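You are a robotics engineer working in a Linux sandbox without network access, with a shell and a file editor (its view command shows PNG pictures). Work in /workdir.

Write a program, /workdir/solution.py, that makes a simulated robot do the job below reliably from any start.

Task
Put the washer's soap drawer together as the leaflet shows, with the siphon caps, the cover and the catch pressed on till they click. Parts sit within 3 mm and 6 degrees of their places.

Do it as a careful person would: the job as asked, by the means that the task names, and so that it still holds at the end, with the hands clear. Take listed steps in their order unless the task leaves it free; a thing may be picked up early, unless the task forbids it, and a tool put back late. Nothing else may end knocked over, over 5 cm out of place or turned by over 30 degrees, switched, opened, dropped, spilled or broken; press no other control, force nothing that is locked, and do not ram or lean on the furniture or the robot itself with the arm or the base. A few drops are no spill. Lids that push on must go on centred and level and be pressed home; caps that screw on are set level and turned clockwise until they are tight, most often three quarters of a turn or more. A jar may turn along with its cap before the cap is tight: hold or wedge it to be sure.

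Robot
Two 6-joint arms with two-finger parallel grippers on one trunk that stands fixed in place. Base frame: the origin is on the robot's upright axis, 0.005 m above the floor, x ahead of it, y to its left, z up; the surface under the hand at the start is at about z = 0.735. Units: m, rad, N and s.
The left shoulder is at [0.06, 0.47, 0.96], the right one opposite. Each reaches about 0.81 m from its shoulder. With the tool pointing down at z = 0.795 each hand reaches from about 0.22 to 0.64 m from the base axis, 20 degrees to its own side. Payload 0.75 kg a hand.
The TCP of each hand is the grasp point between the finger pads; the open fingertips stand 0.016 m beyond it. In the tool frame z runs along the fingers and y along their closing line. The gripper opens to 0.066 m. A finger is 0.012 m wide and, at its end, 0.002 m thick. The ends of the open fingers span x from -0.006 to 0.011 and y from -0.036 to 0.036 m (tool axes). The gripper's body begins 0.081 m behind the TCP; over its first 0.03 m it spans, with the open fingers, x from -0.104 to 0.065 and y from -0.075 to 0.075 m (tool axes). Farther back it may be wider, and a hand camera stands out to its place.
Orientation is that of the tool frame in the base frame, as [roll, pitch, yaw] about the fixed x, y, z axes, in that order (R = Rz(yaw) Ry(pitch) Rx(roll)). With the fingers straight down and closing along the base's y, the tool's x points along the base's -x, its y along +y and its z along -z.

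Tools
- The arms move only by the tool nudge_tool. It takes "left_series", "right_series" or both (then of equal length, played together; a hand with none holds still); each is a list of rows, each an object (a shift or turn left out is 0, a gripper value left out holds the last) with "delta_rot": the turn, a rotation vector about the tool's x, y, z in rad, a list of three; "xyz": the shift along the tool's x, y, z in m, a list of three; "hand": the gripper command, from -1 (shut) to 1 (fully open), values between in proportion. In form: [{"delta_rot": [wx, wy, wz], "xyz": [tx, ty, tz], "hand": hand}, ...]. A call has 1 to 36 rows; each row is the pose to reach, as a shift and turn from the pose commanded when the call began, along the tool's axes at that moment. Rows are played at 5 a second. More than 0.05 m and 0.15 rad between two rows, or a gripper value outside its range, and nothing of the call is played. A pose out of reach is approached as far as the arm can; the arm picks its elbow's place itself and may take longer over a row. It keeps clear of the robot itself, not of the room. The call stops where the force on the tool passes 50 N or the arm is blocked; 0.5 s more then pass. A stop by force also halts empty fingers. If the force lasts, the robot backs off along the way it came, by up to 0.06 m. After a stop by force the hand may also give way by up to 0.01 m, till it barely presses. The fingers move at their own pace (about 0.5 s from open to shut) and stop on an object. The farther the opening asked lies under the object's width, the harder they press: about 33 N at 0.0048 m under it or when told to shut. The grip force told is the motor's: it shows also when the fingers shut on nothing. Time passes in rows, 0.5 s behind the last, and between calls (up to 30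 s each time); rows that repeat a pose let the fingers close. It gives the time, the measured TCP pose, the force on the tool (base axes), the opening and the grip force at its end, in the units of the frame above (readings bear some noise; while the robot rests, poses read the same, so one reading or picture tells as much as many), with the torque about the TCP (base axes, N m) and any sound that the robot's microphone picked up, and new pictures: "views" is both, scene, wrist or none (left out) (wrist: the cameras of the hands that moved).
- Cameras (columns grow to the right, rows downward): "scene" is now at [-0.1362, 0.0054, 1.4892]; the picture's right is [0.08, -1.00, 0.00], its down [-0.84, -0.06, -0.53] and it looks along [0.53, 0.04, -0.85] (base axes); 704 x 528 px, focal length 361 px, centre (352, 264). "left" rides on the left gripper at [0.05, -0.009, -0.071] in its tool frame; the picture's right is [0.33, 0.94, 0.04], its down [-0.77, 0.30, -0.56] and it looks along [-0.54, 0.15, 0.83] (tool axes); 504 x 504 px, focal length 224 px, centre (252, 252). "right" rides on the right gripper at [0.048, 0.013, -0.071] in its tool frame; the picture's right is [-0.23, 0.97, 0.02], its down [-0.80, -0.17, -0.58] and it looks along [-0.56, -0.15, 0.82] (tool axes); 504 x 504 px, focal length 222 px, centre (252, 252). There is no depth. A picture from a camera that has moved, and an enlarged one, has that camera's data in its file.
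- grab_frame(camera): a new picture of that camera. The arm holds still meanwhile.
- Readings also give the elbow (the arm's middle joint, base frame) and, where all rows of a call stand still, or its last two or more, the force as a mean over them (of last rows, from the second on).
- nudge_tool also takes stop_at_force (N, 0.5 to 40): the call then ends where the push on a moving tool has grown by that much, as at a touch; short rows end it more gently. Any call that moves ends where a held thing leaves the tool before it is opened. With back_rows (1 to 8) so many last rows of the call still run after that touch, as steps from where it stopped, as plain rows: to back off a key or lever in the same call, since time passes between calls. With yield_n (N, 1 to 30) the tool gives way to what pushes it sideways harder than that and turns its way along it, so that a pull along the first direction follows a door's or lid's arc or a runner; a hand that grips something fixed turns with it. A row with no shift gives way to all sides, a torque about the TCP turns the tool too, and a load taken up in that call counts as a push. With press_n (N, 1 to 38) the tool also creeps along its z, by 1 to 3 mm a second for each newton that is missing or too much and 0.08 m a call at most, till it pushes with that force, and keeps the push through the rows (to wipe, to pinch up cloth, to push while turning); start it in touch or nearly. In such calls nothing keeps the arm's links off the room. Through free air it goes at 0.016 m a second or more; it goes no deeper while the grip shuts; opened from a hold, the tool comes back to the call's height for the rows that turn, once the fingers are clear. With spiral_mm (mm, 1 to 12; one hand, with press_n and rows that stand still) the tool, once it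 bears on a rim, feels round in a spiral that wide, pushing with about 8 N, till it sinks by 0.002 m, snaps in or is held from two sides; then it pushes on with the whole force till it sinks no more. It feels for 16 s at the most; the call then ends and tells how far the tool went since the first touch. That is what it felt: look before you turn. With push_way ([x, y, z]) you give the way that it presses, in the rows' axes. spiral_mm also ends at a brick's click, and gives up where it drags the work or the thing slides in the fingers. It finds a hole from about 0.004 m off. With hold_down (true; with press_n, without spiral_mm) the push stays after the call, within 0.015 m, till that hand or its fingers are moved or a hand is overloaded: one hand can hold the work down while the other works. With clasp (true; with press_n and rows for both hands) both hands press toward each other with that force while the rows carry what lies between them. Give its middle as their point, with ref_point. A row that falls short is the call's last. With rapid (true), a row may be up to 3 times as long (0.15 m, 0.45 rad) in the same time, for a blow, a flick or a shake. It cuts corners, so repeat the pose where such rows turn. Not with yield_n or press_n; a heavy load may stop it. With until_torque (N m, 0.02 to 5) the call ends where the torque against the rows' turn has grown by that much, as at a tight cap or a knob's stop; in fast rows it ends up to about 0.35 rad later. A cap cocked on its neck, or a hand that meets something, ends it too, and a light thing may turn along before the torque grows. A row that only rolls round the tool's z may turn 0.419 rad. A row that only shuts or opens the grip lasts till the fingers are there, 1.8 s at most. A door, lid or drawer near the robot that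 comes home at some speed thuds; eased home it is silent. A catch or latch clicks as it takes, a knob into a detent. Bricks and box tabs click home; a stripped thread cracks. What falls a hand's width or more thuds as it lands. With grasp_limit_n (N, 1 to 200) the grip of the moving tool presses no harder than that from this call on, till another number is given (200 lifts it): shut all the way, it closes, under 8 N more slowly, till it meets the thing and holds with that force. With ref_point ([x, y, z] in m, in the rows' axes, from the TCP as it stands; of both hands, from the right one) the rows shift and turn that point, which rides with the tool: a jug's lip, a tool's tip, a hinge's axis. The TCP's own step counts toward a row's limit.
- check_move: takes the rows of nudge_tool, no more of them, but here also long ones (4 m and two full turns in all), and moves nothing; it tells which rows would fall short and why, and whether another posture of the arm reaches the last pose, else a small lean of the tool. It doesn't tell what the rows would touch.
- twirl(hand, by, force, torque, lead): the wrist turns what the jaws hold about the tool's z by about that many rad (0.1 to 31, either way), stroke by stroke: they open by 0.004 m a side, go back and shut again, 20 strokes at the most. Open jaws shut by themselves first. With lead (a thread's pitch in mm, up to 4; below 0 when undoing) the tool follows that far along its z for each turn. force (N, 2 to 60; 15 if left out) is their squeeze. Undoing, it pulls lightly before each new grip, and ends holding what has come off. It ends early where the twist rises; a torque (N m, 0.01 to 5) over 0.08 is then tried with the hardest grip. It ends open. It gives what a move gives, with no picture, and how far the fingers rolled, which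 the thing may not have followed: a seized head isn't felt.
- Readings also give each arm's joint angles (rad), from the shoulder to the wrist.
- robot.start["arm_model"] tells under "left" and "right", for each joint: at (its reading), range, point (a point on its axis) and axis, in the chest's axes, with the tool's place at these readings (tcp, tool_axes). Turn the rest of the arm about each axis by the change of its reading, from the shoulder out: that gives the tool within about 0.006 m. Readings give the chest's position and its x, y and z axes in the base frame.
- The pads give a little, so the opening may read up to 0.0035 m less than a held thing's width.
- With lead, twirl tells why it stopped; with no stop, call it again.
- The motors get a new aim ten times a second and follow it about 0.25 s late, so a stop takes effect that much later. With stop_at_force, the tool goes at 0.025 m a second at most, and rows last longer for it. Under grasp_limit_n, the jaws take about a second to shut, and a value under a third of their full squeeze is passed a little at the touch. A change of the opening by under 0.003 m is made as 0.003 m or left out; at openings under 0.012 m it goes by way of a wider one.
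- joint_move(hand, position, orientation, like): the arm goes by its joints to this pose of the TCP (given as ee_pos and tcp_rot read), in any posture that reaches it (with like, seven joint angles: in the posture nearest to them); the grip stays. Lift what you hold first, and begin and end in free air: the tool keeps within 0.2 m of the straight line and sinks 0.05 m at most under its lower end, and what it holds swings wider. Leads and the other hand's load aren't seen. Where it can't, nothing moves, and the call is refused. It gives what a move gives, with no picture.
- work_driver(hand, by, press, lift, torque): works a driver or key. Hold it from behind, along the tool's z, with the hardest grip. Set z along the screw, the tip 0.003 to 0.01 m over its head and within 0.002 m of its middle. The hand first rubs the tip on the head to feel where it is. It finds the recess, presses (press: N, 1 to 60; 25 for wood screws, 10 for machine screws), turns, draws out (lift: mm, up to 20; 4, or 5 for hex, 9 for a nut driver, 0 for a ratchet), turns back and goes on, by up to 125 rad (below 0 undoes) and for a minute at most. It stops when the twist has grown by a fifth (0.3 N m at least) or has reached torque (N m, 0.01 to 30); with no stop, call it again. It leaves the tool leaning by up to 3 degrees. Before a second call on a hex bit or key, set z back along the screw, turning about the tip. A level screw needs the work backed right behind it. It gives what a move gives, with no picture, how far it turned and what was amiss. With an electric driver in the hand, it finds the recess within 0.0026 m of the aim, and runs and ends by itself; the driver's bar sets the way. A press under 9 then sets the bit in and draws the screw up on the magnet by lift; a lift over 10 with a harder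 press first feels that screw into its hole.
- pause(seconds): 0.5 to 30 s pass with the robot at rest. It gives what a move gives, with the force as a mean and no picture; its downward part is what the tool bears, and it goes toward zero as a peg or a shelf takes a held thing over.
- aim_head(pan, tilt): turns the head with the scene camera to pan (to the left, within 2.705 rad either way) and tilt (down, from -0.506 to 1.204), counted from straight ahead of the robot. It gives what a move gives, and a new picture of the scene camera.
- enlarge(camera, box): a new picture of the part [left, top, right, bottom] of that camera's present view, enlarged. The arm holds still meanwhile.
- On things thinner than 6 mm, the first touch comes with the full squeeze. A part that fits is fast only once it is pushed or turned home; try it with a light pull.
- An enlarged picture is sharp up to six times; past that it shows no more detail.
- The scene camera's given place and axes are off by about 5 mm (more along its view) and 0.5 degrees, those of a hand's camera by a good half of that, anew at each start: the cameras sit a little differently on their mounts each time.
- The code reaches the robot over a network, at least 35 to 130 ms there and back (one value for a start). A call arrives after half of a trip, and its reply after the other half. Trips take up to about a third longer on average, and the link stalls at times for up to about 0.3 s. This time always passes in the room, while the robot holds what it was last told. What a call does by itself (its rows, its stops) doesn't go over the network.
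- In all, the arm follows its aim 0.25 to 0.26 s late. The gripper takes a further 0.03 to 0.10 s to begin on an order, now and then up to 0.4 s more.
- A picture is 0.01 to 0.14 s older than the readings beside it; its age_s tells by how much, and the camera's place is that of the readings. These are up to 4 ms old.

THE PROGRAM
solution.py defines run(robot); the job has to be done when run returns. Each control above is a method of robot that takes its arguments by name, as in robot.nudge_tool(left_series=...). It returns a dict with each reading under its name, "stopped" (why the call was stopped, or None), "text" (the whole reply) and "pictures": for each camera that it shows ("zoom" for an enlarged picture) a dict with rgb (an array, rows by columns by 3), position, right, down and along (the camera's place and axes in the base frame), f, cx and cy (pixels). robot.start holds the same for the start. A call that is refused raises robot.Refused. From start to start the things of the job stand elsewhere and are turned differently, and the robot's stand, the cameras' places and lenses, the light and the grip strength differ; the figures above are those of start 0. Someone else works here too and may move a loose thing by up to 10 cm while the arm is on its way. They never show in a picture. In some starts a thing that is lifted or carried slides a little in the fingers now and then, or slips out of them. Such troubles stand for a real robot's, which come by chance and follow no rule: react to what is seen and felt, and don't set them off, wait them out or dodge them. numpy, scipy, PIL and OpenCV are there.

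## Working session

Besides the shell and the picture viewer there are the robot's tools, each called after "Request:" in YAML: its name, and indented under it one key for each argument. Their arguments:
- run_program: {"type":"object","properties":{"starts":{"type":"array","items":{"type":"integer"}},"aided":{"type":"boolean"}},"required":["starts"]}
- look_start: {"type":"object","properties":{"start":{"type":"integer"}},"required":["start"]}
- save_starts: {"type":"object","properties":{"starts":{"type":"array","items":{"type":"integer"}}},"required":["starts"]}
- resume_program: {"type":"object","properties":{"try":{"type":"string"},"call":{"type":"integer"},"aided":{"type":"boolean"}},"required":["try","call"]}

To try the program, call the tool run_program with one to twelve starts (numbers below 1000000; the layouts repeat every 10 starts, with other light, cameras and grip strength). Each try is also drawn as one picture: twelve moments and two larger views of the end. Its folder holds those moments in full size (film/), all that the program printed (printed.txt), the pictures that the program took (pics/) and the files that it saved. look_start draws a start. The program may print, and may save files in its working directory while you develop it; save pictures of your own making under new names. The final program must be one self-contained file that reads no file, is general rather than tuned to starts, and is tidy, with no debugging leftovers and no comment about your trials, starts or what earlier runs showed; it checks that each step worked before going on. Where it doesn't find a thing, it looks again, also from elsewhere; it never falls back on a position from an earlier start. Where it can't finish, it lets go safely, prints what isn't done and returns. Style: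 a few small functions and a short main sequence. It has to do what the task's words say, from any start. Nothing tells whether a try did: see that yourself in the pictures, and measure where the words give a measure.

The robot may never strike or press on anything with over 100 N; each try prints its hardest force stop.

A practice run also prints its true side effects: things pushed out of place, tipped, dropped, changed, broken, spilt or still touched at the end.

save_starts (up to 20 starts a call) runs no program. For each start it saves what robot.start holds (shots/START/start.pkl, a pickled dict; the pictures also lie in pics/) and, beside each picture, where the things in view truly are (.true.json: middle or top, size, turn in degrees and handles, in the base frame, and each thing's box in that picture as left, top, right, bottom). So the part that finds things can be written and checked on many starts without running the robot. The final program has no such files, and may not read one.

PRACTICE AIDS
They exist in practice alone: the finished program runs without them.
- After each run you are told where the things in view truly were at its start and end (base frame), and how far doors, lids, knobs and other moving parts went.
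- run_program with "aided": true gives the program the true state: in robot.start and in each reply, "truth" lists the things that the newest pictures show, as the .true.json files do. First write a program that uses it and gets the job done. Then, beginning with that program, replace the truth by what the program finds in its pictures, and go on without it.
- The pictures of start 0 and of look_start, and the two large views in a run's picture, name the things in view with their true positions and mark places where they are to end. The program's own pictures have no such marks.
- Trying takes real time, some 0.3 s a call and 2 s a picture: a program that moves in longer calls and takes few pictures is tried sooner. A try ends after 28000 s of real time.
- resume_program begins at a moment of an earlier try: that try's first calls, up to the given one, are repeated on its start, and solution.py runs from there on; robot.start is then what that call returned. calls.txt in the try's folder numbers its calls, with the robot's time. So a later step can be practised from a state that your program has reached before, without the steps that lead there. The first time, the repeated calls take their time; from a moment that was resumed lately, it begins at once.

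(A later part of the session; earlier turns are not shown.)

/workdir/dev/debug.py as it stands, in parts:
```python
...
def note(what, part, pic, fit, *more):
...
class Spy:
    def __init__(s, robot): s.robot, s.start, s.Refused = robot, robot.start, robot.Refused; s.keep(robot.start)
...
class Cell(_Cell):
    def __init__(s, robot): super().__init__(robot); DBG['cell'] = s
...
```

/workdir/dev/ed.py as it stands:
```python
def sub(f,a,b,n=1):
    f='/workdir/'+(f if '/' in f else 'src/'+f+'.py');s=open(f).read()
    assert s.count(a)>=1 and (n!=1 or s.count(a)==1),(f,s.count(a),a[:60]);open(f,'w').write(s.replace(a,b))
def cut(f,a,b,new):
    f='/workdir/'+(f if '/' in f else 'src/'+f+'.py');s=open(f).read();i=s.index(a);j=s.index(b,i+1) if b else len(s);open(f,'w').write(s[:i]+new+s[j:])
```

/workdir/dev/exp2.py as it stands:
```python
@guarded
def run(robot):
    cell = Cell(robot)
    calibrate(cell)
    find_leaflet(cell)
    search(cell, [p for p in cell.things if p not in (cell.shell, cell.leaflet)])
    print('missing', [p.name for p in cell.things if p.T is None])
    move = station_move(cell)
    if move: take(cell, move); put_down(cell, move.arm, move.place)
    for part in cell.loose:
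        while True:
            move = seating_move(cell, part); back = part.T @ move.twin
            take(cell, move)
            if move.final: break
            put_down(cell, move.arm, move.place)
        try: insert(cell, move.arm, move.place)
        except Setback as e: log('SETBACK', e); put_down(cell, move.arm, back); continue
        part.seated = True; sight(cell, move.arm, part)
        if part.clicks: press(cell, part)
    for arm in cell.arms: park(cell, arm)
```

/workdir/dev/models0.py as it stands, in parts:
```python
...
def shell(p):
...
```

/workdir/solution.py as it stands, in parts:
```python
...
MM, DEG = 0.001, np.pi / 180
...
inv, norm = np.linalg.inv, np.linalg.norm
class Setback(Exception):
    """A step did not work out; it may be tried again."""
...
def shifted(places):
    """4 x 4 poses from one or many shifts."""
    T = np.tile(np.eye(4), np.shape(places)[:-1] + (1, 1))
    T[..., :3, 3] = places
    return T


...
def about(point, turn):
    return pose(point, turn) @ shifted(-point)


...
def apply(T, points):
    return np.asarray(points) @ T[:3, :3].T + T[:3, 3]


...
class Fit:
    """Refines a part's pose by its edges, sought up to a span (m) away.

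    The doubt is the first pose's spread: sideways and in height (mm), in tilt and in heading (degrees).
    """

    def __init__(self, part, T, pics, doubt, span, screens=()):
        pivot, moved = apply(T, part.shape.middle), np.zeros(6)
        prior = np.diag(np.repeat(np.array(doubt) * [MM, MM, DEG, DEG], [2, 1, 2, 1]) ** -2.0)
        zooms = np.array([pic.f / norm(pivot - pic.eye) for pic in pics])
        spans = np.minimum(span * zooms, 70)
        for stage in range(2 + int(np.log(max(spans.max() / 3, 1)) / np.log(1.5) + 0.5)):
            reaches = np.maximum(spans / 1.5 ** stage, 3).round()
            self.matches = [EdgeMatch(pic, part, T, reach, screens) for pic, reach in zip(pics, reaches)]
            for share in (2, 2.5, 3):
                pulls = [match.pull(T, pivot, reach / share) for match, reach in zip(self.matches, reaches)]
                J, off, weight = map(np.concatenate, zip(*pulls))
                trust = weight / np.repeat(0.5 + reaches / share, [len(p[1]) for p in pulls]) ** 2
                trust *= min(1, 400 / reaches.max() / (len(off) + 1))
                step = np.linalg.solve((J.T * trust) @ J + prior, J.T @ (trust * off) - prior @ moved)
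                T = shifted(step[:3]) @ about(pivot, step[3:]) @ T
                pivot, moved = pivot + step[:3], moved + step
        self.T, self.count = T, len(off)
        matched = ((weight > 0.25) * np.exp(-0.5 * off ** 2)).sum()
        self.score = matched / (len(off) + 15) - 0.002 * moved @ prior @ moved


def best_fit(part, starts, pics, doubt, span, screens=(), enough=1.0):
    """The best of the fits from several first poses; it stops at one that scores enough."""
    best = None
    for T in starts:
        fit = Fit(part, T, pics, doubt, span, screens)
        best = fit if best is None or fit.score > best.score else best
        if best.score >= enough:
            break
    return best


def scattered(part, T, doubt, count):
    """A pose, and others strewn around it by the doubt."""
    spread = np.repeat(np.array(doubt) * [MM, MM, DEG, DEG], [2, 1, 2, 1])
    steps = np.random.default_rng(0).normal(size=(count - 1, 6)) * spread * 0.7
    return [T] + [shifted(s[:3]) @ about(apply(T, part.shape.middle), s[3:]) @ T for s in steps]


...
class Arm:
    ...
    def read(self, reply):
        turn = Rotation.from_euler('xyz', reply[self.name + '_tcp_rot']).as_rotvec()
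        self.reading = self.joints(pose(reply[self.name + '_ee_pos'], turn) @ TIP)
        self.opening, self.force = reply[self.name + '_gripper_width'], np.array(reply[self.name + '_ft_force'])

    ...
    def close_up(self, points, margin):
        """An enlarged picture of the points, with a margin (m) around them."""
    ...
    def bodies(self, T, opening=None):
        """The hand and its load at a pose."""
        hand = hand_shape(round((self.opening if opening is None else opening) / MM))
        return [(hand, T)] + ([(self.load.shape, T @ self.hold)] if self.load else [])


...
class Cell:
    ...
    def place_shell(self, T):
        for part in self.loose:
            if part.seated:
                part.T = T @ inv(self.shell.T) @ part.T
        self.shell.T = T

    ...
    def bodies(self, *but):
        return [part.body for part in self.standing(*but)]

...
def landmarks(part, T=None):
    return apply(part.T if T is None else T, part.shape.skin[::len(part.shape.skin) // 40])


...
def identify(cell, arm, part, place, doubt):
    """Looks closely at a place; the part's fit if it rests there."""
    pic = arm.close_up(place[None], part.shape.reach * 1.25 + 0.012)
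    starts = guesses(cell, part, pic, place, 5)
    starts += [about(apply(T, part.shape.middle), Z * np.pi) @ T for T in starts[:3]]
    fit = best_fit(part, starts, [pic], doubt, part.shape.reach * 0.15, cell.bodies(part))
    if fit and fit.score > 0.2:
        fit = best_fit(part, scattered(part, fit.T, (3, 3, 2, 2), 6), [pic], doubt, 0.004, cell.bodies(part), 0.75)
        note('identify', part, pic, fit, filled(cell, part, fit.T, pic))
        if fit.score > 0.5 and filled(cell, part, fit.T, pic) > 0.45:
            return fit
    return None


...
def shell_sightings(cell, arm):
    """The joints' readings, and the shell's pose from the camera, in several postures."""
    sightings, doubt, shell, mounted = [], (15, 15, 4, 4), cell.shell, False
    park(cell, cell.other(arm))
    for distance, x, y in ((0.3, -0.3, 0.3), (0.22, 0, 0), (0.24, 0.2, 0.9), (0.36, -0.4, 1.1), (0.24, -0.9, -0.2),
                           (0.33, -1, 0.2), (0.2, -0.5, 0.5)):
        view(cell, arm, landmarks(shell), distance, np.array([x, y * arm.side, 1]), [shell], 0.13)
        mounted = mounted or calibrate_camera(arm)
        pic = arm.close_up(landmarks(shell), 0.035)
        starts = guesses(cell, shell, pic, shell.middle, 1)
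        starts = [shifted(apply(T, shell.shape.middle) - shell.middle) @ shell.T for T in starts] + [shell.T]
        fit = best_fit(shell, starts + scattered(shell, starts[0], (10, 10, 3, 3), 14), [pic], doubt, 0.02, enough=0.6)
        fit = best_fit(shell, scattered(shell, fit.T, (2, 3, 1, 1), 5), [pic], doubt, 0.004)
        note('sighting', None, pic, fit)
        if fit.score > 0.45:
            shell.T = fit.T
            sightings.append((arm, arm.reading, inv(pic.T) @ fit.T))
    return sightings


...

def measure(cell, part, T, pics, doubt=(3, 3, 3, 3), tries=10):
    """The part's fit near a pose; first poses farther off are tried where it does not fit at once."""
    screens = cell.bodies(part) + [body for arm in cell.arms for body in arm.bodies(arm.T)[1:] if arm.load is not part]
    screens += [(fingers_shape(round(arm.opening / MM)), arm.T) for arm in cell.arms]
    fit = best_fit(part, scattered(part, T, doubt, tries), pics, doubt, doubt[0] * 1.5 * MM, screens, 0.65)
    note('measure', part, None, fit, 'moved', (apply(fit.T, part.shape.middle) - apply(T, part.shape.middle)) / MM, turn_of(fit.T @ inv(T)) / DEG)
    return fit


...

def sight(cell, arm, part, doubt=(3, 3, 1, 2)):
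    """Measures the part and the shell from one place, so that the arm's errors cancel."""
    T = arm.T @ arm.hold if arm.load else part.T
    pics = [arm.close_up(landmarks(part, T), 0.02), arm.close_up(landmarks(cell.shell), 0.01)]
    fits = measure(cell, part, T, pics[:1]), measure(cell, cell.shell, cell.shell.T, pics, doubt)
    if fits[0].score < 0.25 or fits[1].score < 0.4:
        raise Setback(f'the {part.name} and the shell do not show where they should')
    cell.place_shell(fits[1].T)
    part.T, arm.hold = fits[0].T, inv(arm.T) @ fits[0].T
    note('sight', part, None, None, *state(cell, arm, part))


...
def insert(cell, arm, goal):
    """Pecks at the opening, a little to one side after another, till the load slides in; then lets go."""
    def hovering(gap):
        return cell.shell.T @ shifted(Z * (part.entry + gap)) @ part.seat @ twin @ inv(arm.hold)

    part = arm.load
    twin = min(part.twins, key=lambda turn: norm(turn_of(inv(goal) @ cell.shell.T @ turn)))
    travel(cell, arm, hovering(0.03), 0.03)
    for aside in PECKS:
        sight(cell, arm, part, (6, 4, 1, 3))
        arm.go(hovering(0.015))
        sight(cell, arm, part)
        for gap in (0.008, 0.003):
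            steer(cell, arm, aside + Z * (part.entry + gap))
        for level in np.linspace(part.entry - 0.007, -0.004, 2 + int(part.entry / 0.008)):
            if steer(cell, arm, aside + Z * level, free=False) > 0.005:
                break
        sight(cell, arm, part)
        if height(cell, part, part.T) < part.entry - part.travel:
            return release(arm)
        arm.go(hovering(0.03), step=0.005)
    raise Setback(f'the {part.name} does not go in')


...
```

View /tmp/s.png

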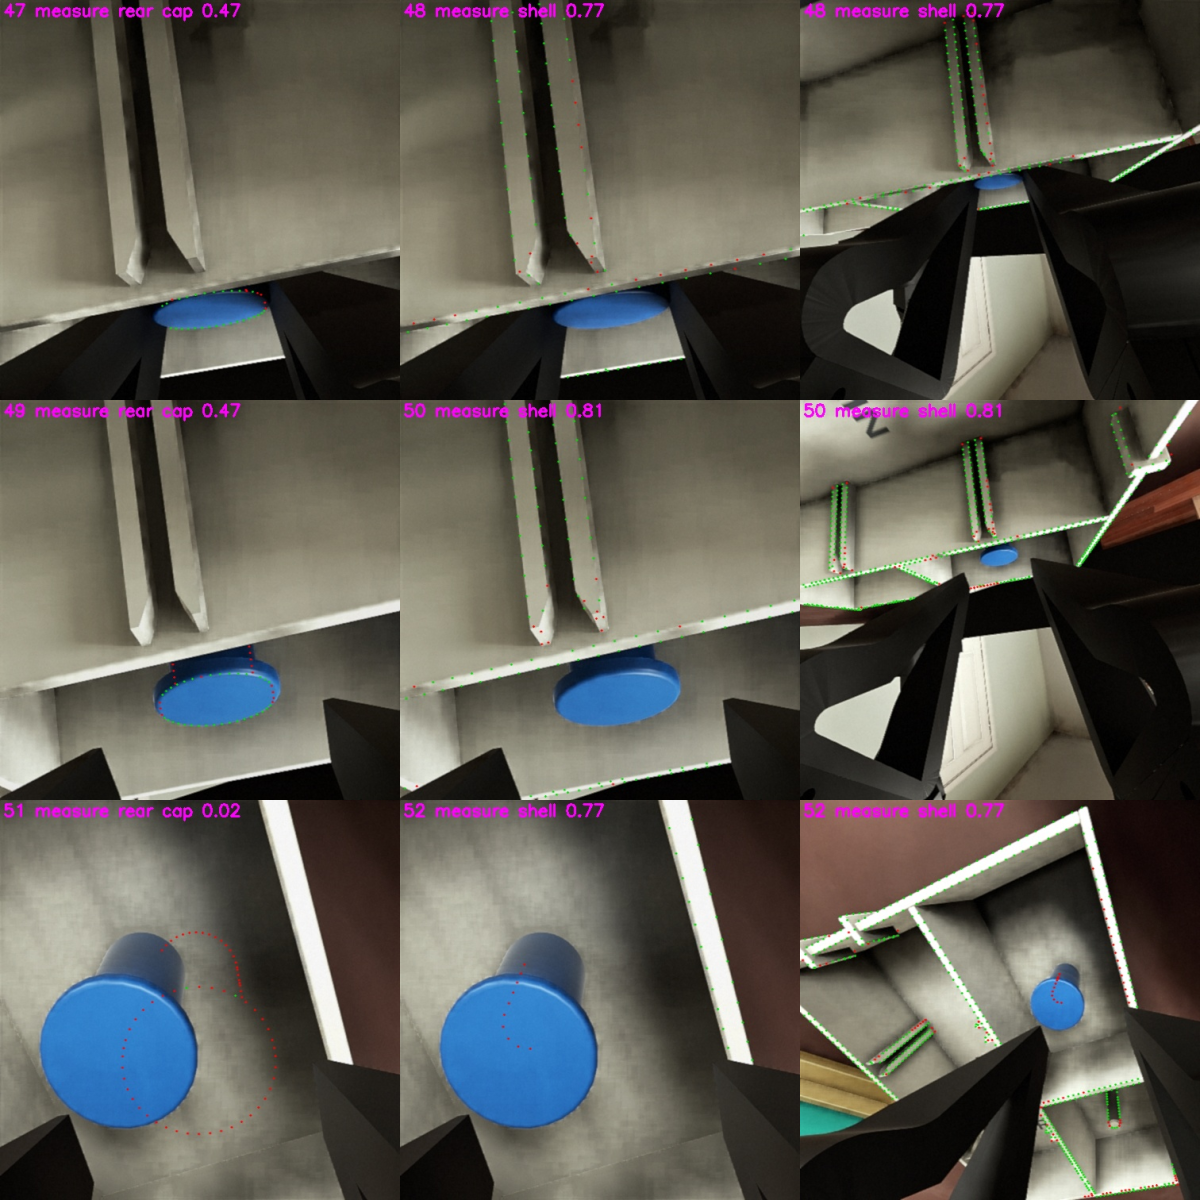

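```bash
cd /workdir && python3 - <<'E'
exec(open('dev/ed.py').read())
cut('c_fit',"    def __init__(self, part, T, pics, doubt, span, screens=()):","        zooms =","""    def __init__(self, part, T, pics, doubt, span, screens=(), jolt=np.zeros(6)):
        spread = np.repeat(np.array(doubt) * [MM, MM, DEG, DEG], [2, 1, 2, 1])
        prior, moved = np.diag(spread ** -2.0), jolt * spread
        T = shifted(moved[:3]) @ about(apply(T, part.shape.middle), moved[3:]) @ T
        pivot = apply(T, part.shape.middle)
""")
sub('c_fit',"in tilt and in heading (degrees).\n","in tilt and in heading (degrees).\n    A jolt, in units of the doubt, makes the search begin elsewhere.\n")
cut('c_fit',"def best_fit(",None,'''def best_fit(part, starts, pics, doubt, span, screens=(), tries=1, enough=1.0):
    """The best of some tries from each of the first poses; it stops at a fit that scores enough."""
    best = None
    jolts = [np.zeros(6), *np.random.default_rng(0).normal(0, 0.7, (tries - 1, 6))]
    for jolt, T in itertools.product(jolts, starts):
        fit = Fit(part, T, pics, doubt, span, screens, jolt)
        best = fit if best is None or fit.score > best.score else best
        if best.score >= enough:
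            break
    return best


''')
sub('c_fit',"0.002 * moved @ prior @ moved","0.003 * moved @ prior @ moved")
sub('f_see',"best_fit(part, scattered(part, fit.T, (3, 3, 2, 2), 6), [pic], doubt, 0.004, cell.bodies(part), 0.75)","best_fit(part, [fit.T], [pic], (4, 3, 2, 3), 0.004, cell.bodies(part), 6, 0.75)")
sub('f_see',"best_fit(shell, starts + scattered(shell, starts[0], (10, 10, 3, 3), 14), [pic], doubt, 0.02, enough=0.6)","best_fit(shell, starts, [pic], (14, 14, 4, 4), 0.02, tries=10, enough=0.6)")
sub('f_see',"best_fit(shell, scattered(shell, fit.T, (2, 3, 1, 1), 5), [pic], doubt, 0.004)","best_fit(shell, [fit.T], [pic], (3, 4, 1.5, 1.5), 0.004, tries=5)")
sub('f_see',"sightings, doubt, shell, mounted = [], (15, 15, 4, 4), cell.shell, False","sightings, shell, mounted = [], cell.shell, False")
sub('h_handle',"best_fit(part, scattered(part, T, doubt, tries), pics, doubt, doubt[0] * 1.5 * MM, screens, 0.65)","best_fit(part, [T], pics, doubt, max(doubt[:2]) * 1.5 * MM, screens, 10, 0.65)")
sub('h_handle',"doubt=(3, 3, 3, 3), tries=10)","doubt)")
cut('i_seat',"def sight(","    if fits[0]",'''def sight(cell, arm, part):
    """Measures the part and the shell from one place, so that the arm's errors cancel."""
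    def expected():
        return arm.T @ arm.hold if arm.load else part.T

    pics = [arm.close_up(landmarks(part, expected()), 0.02), arm.close_up(landmarks(cell.shell), 0.01)]
    fit = measure(cell, cell.shell, cell.shell.T, pics, (5, 4, 1.5, 3))
    if fit.score < 0.4:
        raise Setback('the shell is not where it was')
    cell.place_shell(fit.T)
    fit = measure(cell, part, expected(), pics[:1], (1, 2, 2, 2))
''')
cut('i_seat',"    if fits[0]","    note('sight'","""    if fit.score < 0.2:
        raise Setback(f'the {part.name} does not show where it should')
    part.T, arm.hold = fit.T, inv(arm.T) @ fit.T
""")
sub('i_seat',"sight(cell, arm, part, (6, 4, 1, 3))","sight(cell, arm, part)",2)
E
cat > dev/mk.sh <<'E'
cd /workdir; cat src/*.py dev/debug.py ${1:-dev/main.py} > solution.py; python3 -c "import ast;ast.parse(open('solution.py').read())" && echo built
E
cat > dev/lg.sh <<'E'
# lg.sh RUN from-pattern [to-pattern]
sed -n "/$2/,/${3:-zzzzzz}/p" /workdir/runs/$1/out.txt | grep -v 'measure shell' | sed -e 's/ yaw [-0-9/]* tilt [0-9/]*//' -e 's/  */ /g' | cut -c1-${W:-140}
E
sh dev/mk.sh dev/exp2.py
```

```text
built
```

Request:
run_program:
  starts: [0]
  aided: true

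```text
start 0: the program ran to its end; ended at 557 s after 330 calls; force stops 0; side effects: the hand isn't clear of sd catch; picture: runs/019_start0/film.png
truly, at the start (base frame, m): soap drawer shell middle [0.507, 0.119, 0.765], turned 96.0 degrees; liquid gate middle [0.471, -0.077, 0.779], turned 112.0 degrees; powder comb middle [0.505, -0.063, 0.779], turned 121.0 degrees; drawer front middle [0.575, 0.392, 0.774], turned -178.0 degrees; siphon cap middle [0.614, -0.292, 0.746], turned -49.0 degrees; siphon cap middle [0.71, -0.248, 0.746], turned -24.0 degrees; softener cover middle [0.507, 0.27, 0.748], turned -92.0 degrees; drawer catch middle [0.611, -0.035, 0.741], turned 48.0 degrees; slotted board middle [0.511, -0.102, 0.748], turned -68.0 degrees
truly, at the end (base frame, m): soap drawer shell middle [0.328, -0.001, 0.765], turned 156.0 degrees; liquid gate middle [0.339, -0.058, 0.773], turned -24.0 degrees; powder comb middle [0.371, 0.013, 0.773], turned 156.0 degrees; drawer front middle [0.575, 0.392, 0.774], turned -178.0 degrees; softener cover middle [0.294, 0.016, 0.798], turned 156.0 degrees; drawer catch middle [0.617, -0.097, 0.741], turned 44.0 degrees; slotted board middle [0.509, -0.102, 0.748], turned -68.0 degrees; leaflet middle [0.859, 0.008, 0.878], turned -92.0 degrees
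missing []
CRASH  ~~~~^^^^^^^^^^^^
  File "solution.py", line 1107, in take
    relocate(cell, arm, part, (2, 2, 2, 2))
    ~~~~~~~~^^^^^^^^^^^^^^^^^^^^^^^^^^^^^^^
  File "solution.py", line 1084, in relocate
    raise Setback(f'the {part.name} is not where it was')
<run_path>.Setback: the catch is not where it was
```

```bash
cd /workdir && sh dev/lg.sh 019_start0 'plan cover' | sed 's/ moved.*//'; tail -n 3 runs/019_start0/out.txt
```

```text
[201] plan cover left 0.243 4 [(0, 6, 1, 0.1, 0, array([0.51, 0.27])), (1, 6, 1, 0.1, 0, array([0.29, 0.02]))] 0
[204] #68 measure cover 0.89/221 err[ 0 3 -1]
[206] #69 measure cover 0.86/183 err[0 2 0]
[210] at grasp cover [-0.03 0.13 1.52]
[211] closed cover 10.4 11.5
[213] #70 measure cover 0.82/132 err[1 3 0]
[216] #72 measure cover 0.81/136 err[ 1 2 -1]
[216] sight cover [-3.7 -2.4 37.4 -0.7 -0.6 0.1] [-0.5 0.6 1.6] TRUE [-3.8 -4.6 35.4]
[219] #74 measure cover 0.83/137 err[ 1 2 -1]
[219] sight cover [ 0.5 0. 21.7 -0.2 0. -0. ] [ 1.6 -2.1 1.3] TRUE [ 0.3 -1.7 20.4]
[220] steer [ 0. 0. 15.68] [-0.5 0.3 16.6 -0.1 0.1 -0.1] [ 0.7 -1.1 1.1]
[221] steer [ 0. 0. 10.68] [ 0.9 -0.3 8.9 -0.2 -0.1 -0. ] [-2. 2.9 1.1]
[222] steer [0. 0. 0.68] [ 0.6 -0.8 2.6 -0.3 -0.3 0.1] [-3.1 3.4 4.4]
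[223] TOLD ['heard: snap'] None
[223] steer [ 0. 0. -4.] [-0.9 0.6 1.5 0.2 0.2 -0. ] [-1. 1. 8.]
[225] #76 measure cover 0.82/137 err[ 2 1 -1]
[225] sight cover [ 0.1 -0. 0.6 0.3 0.2 -0.1] [-1. 1. 8.] TRUE [ 0.3 -1.7 -0.6]
[230] #78 measure cover 0.86/184 err[ 1 2 -1]
[230] sight cover [-0.1 -0.2 0.9 0.3 -0.1 -0.2] [ 1.5 -1.5 -3.8] TRUE [-0.6 -2.1 -0.6]
[234] #80 measure cover 0.87/198 err[ 2 2 -1]
[234] sight cover [ 0. 0.1 0.6 0.2 -0.1 -0.1] [ 1.4 -3.6 -3.4] TRUE [-0.6 -2.1 -0.6]
[239] press 6 [0.14 0.41 0.26] [ 2.2 -3.7 12.9]
[240] press 10 [0.14 0.41 0.26] [ 1.4 -1.2 16.5]
[241] press 14 [0.16 0.46 0.18] [-2. 4.2 18.9]
[242] press 18 [0.26 0.36 0.18] [ 1. -1.5 23.5]
[243] press 22 [0.35 0.46 0.18] [-2.6 5.1 27.6]
[244] press 26 [0.35 0.36 0.18] [-0.7 2.8 30.6]
[245] press 30 [0.45 0.47 0.18] [ 0.7 -1.5 37.2]
[246] press 34 [0.56 0.36 0.08] [ 2.5 -3.4 45.2]
[251] #82 measure cover 0.86/198 err[ 1 1 -1]
[251] sight cover [ 0.1 0.1 0.7 0.3 -0.1 -0.1] [ 1.7 -2.1 -3. ] TRUE [-0.6 -2.1 -0.6]
[251] plan comb left 3.73 8 [(0, 13, 1, 2.5, 45, array([ 0.51, -0.06])), (1, 13, 1, 1.3, 44, array([0.37, 0.01]))] 0
[254] #83 measure comb 0.71/237 err[ 3 4 -1]
[256] #84 measure comb 0.83/312 err[3 4 0]
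[260] at grasp comb [ 0.09 0.19 -0.08]
[261] closed comb 6.5 7.68
[263] #85 measure comb 0.82/298 err[ 2 3 -1]
[266] #87 measure comb 0.80/300 err[1 2 0]
[266] sight comb [-2.1 1.1 88.2 -0.6 1. 0.4] [ 0.5 -1.5 2.8] TRUE [-1.5 0.3 86.4]
[269] #89 measure comb 0.80/300 err[ 1 2 -1]
[269] sight comb [ 0.5 -0.5 68.6 -0.2 0.1 0.6] [-0.6 -1.1 3. ] TRUE [ 0.6 -2. 67.4]
[270] steer [ 0. 0. 60.77] [ 0.3 -0.8 58.7 -0.4 -0.1 0.8] [-1.4 0.5 2.2]
[271] steer [ 0. 0. 55.77] [-1.5 1.8 58.1 -0.1 0.1 0.4] [-1.7 2.6 2.5]
[272] steer [ 0. 0. 45.77] [ 0.2 -0.7 45.2 -0. -0. 0.4] [ 0.3 -1. 2.2]
[273] steer [ 0. 0. 38.66] [ 0.1 -0.8 39.4 0.1 0.1 0.5] [-0.1 -1.4 2.7]
[274] steer [ 0. 0. 31.55] [-0.2 -0.7 31.3 0. 0.1 0.4] [-0.6 -0.8 3.1]
[275] steer [ 0. 0. 24.44] [-0.4 -0.9 24.9 0. 0.1 0.5] [ 0.6 -0.5 2.6]
[276] steer [ 0. 0. 17.33] [-0.4 -1.2 17.4 0. 0.1 0.7] [-0.6 -1.3 2. ]
[277] steer [ 0. 0. 10.22] [ 0.4 -1.4 9.7 0. -0. 0.6] [-0.6 1. 2.4]
[278] steer [0. 0. 3.11] [ 0.4 -1.5 3.8 0.1 0. 0.7] [-1. -0.9 2.9]
[279] steer [ 0. 0. -4.] [-1.4 -0.7 1.2 -0.1 0.4 0.5] [-2.4 6.6 8.3]
[281] #91 measure comb 0.59/47 err[2 3 0]
[281] sight comb [-1.4 0.3 0.7 -0.3 -0.1 0.3] [-2.4 6.6 8.3] TRUE [ 0.2 -1.1 -0.6]
[286] #93 measure comb 0.69/97 err[ 2 3 -1]
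[286] sight comb [-1.4 -0.1 0.8 -0.4 -0.1 0.3] [ 2.9 -5.5 -3.9] TRUE [ 0.2 -1.1 -0.6]
[286] plan gate right 0.6 4 [(0, 8, 0, 0.4, 15, array([ 0.47, -0.07])), (1, 8, 0, 0.2, 14, array([ 0.34, -0.06]))] 0
[292] #94 measure gate 0.79/94 err[1 2 0]
[294] #95 measure gate 0.52/177 err[1 3 0]
[298] at grasp gate [-0.45 0.09 -0.46]
[299] closed gate 6.5 7.68
[301] #96 measure gate 0.62/112 err[2 3 0]
[305] #98 measure gate 0.60/109 err[ 2 2 -1]
[305] sight gate [-1.6 -0.8 83.6 -0.3 0.6 -0.7] [-0.3 -1.2 1.9] TRUE [-0.4 -2.3 83.4]
[308] #100 measure gate 0.59/111 err[ 2 1 -1]
[308] sight gate [ 0.6 -0.6 68.5 -0.2 -0.2 -0.2] [0.3 2.1 2.8] TRUE [ 1. -2.8 68.4]
[309] steer [ 0. 0. 60.77] [ 0.3 1. 60.5 -0.2 -0.4 -0.1] [0.1 0.9 2.4]
[310] steer [ 0. 0. 55.77] [-0.6 0.1 55.8 -0.3 -0.4 -0. ] [0.3 1.2 1.7]
[311] steer [ 0. 0. 45.77] [ 0.5 -0.6 45.7 -0.2 -0.4 0.1] [0.4 0. 0.9]
[312] steer [ 0. 0. 38.66] [ 0.3 -0.7 39.7 -0.3 -0.3 0.2] [0.5 1.2 2. ]
[313] steer [ 0. 0. 31.55] [ 0.4 -1.2 32.2 -0.2 -0.3 0.2] [-0.6 0. 1.9]
[314] steer [ 0. 0. 24.44] [ 0.2 -0.8 25. -0.2 -0.3 0.2] [0.8 0.8 2.3]
[315] steer [ 0. 0. 17.33] [ 0.3 -0.7 19.3 -0.3 -0.3 0.2] [1. 1.3 2.3]
[316] steer [ 0. 0. 10.22] [ 0.4 -1.2 11.8 -0.2 -0.3 0.2] [0.8 1.6 1.7]
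[317] steer [0. 0. 3.11] [ 0.2 -1.1 3.2 -0. -0.3 0.3] [-0.1 0.3 1.9]
[318] steer [ 0. 0. -4.] [-0.3 -3.1 0.6 -0.4 -0.2 0.4] [-1.4 -0.8 8.4]
[320] #102 measure gate 0.59/102 err[ 3 2 -1]
[320] sight gate [-0.1 -0.5 -0. 0.2 0.2 0. ] [-1.4 -0.8 8.4] TRUE [ 0.5 -1.9 0.4]
[325] #104 measure gate 0.64/152 err[2 2 0]
[325] sight gate [-0. -0.9 -0.1 -0.4 0.1 0.1] [ 0.7 0.6 -3.9] TRUE [-0.4 -2.3 -0.6]
[325] plan catch right 15.1 15 [(0, 127, 0, 6.5, 44, array([ 0.6 , -0.02])), (0, 127, 0, 2.3, 45, array([ 0.37, -0.35])), (0, 18, 0, 1.4, 45
[328] #105 measure catch 0.85/131 err[2 4 2]
[330] #106 measure catch 0.00/127 err[-4 66 2]
[330] Traceback (most recent call last):
 File "solution.py", line 1288, in run
 try: fn(Spy(robot))
 ~~^^^^^^^^^^^^
 File "solution.py", line 1305, in run
 take(cell, move)
 ~~~~^^^^^^^^^^^^
 File "solution.py", line 1107, in take
 relocate(cell, arm, part, (2, 2, 2, 2))
 ~~~~~~~~^^^^^^^^^^^^^^^^^^^^^^^^^^^^^^^
 File "solution.py", line 1084, in relocate
 raise Setback(f'the {part.name} is not where it was')
<run_path>.Setback: the catch is not where it was

[330] end real 386 cpu 28 clock 556.8
<run_path>.Setback: the catch is not where it was

[330] end real 386 cpu 28 clock 556.8
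```

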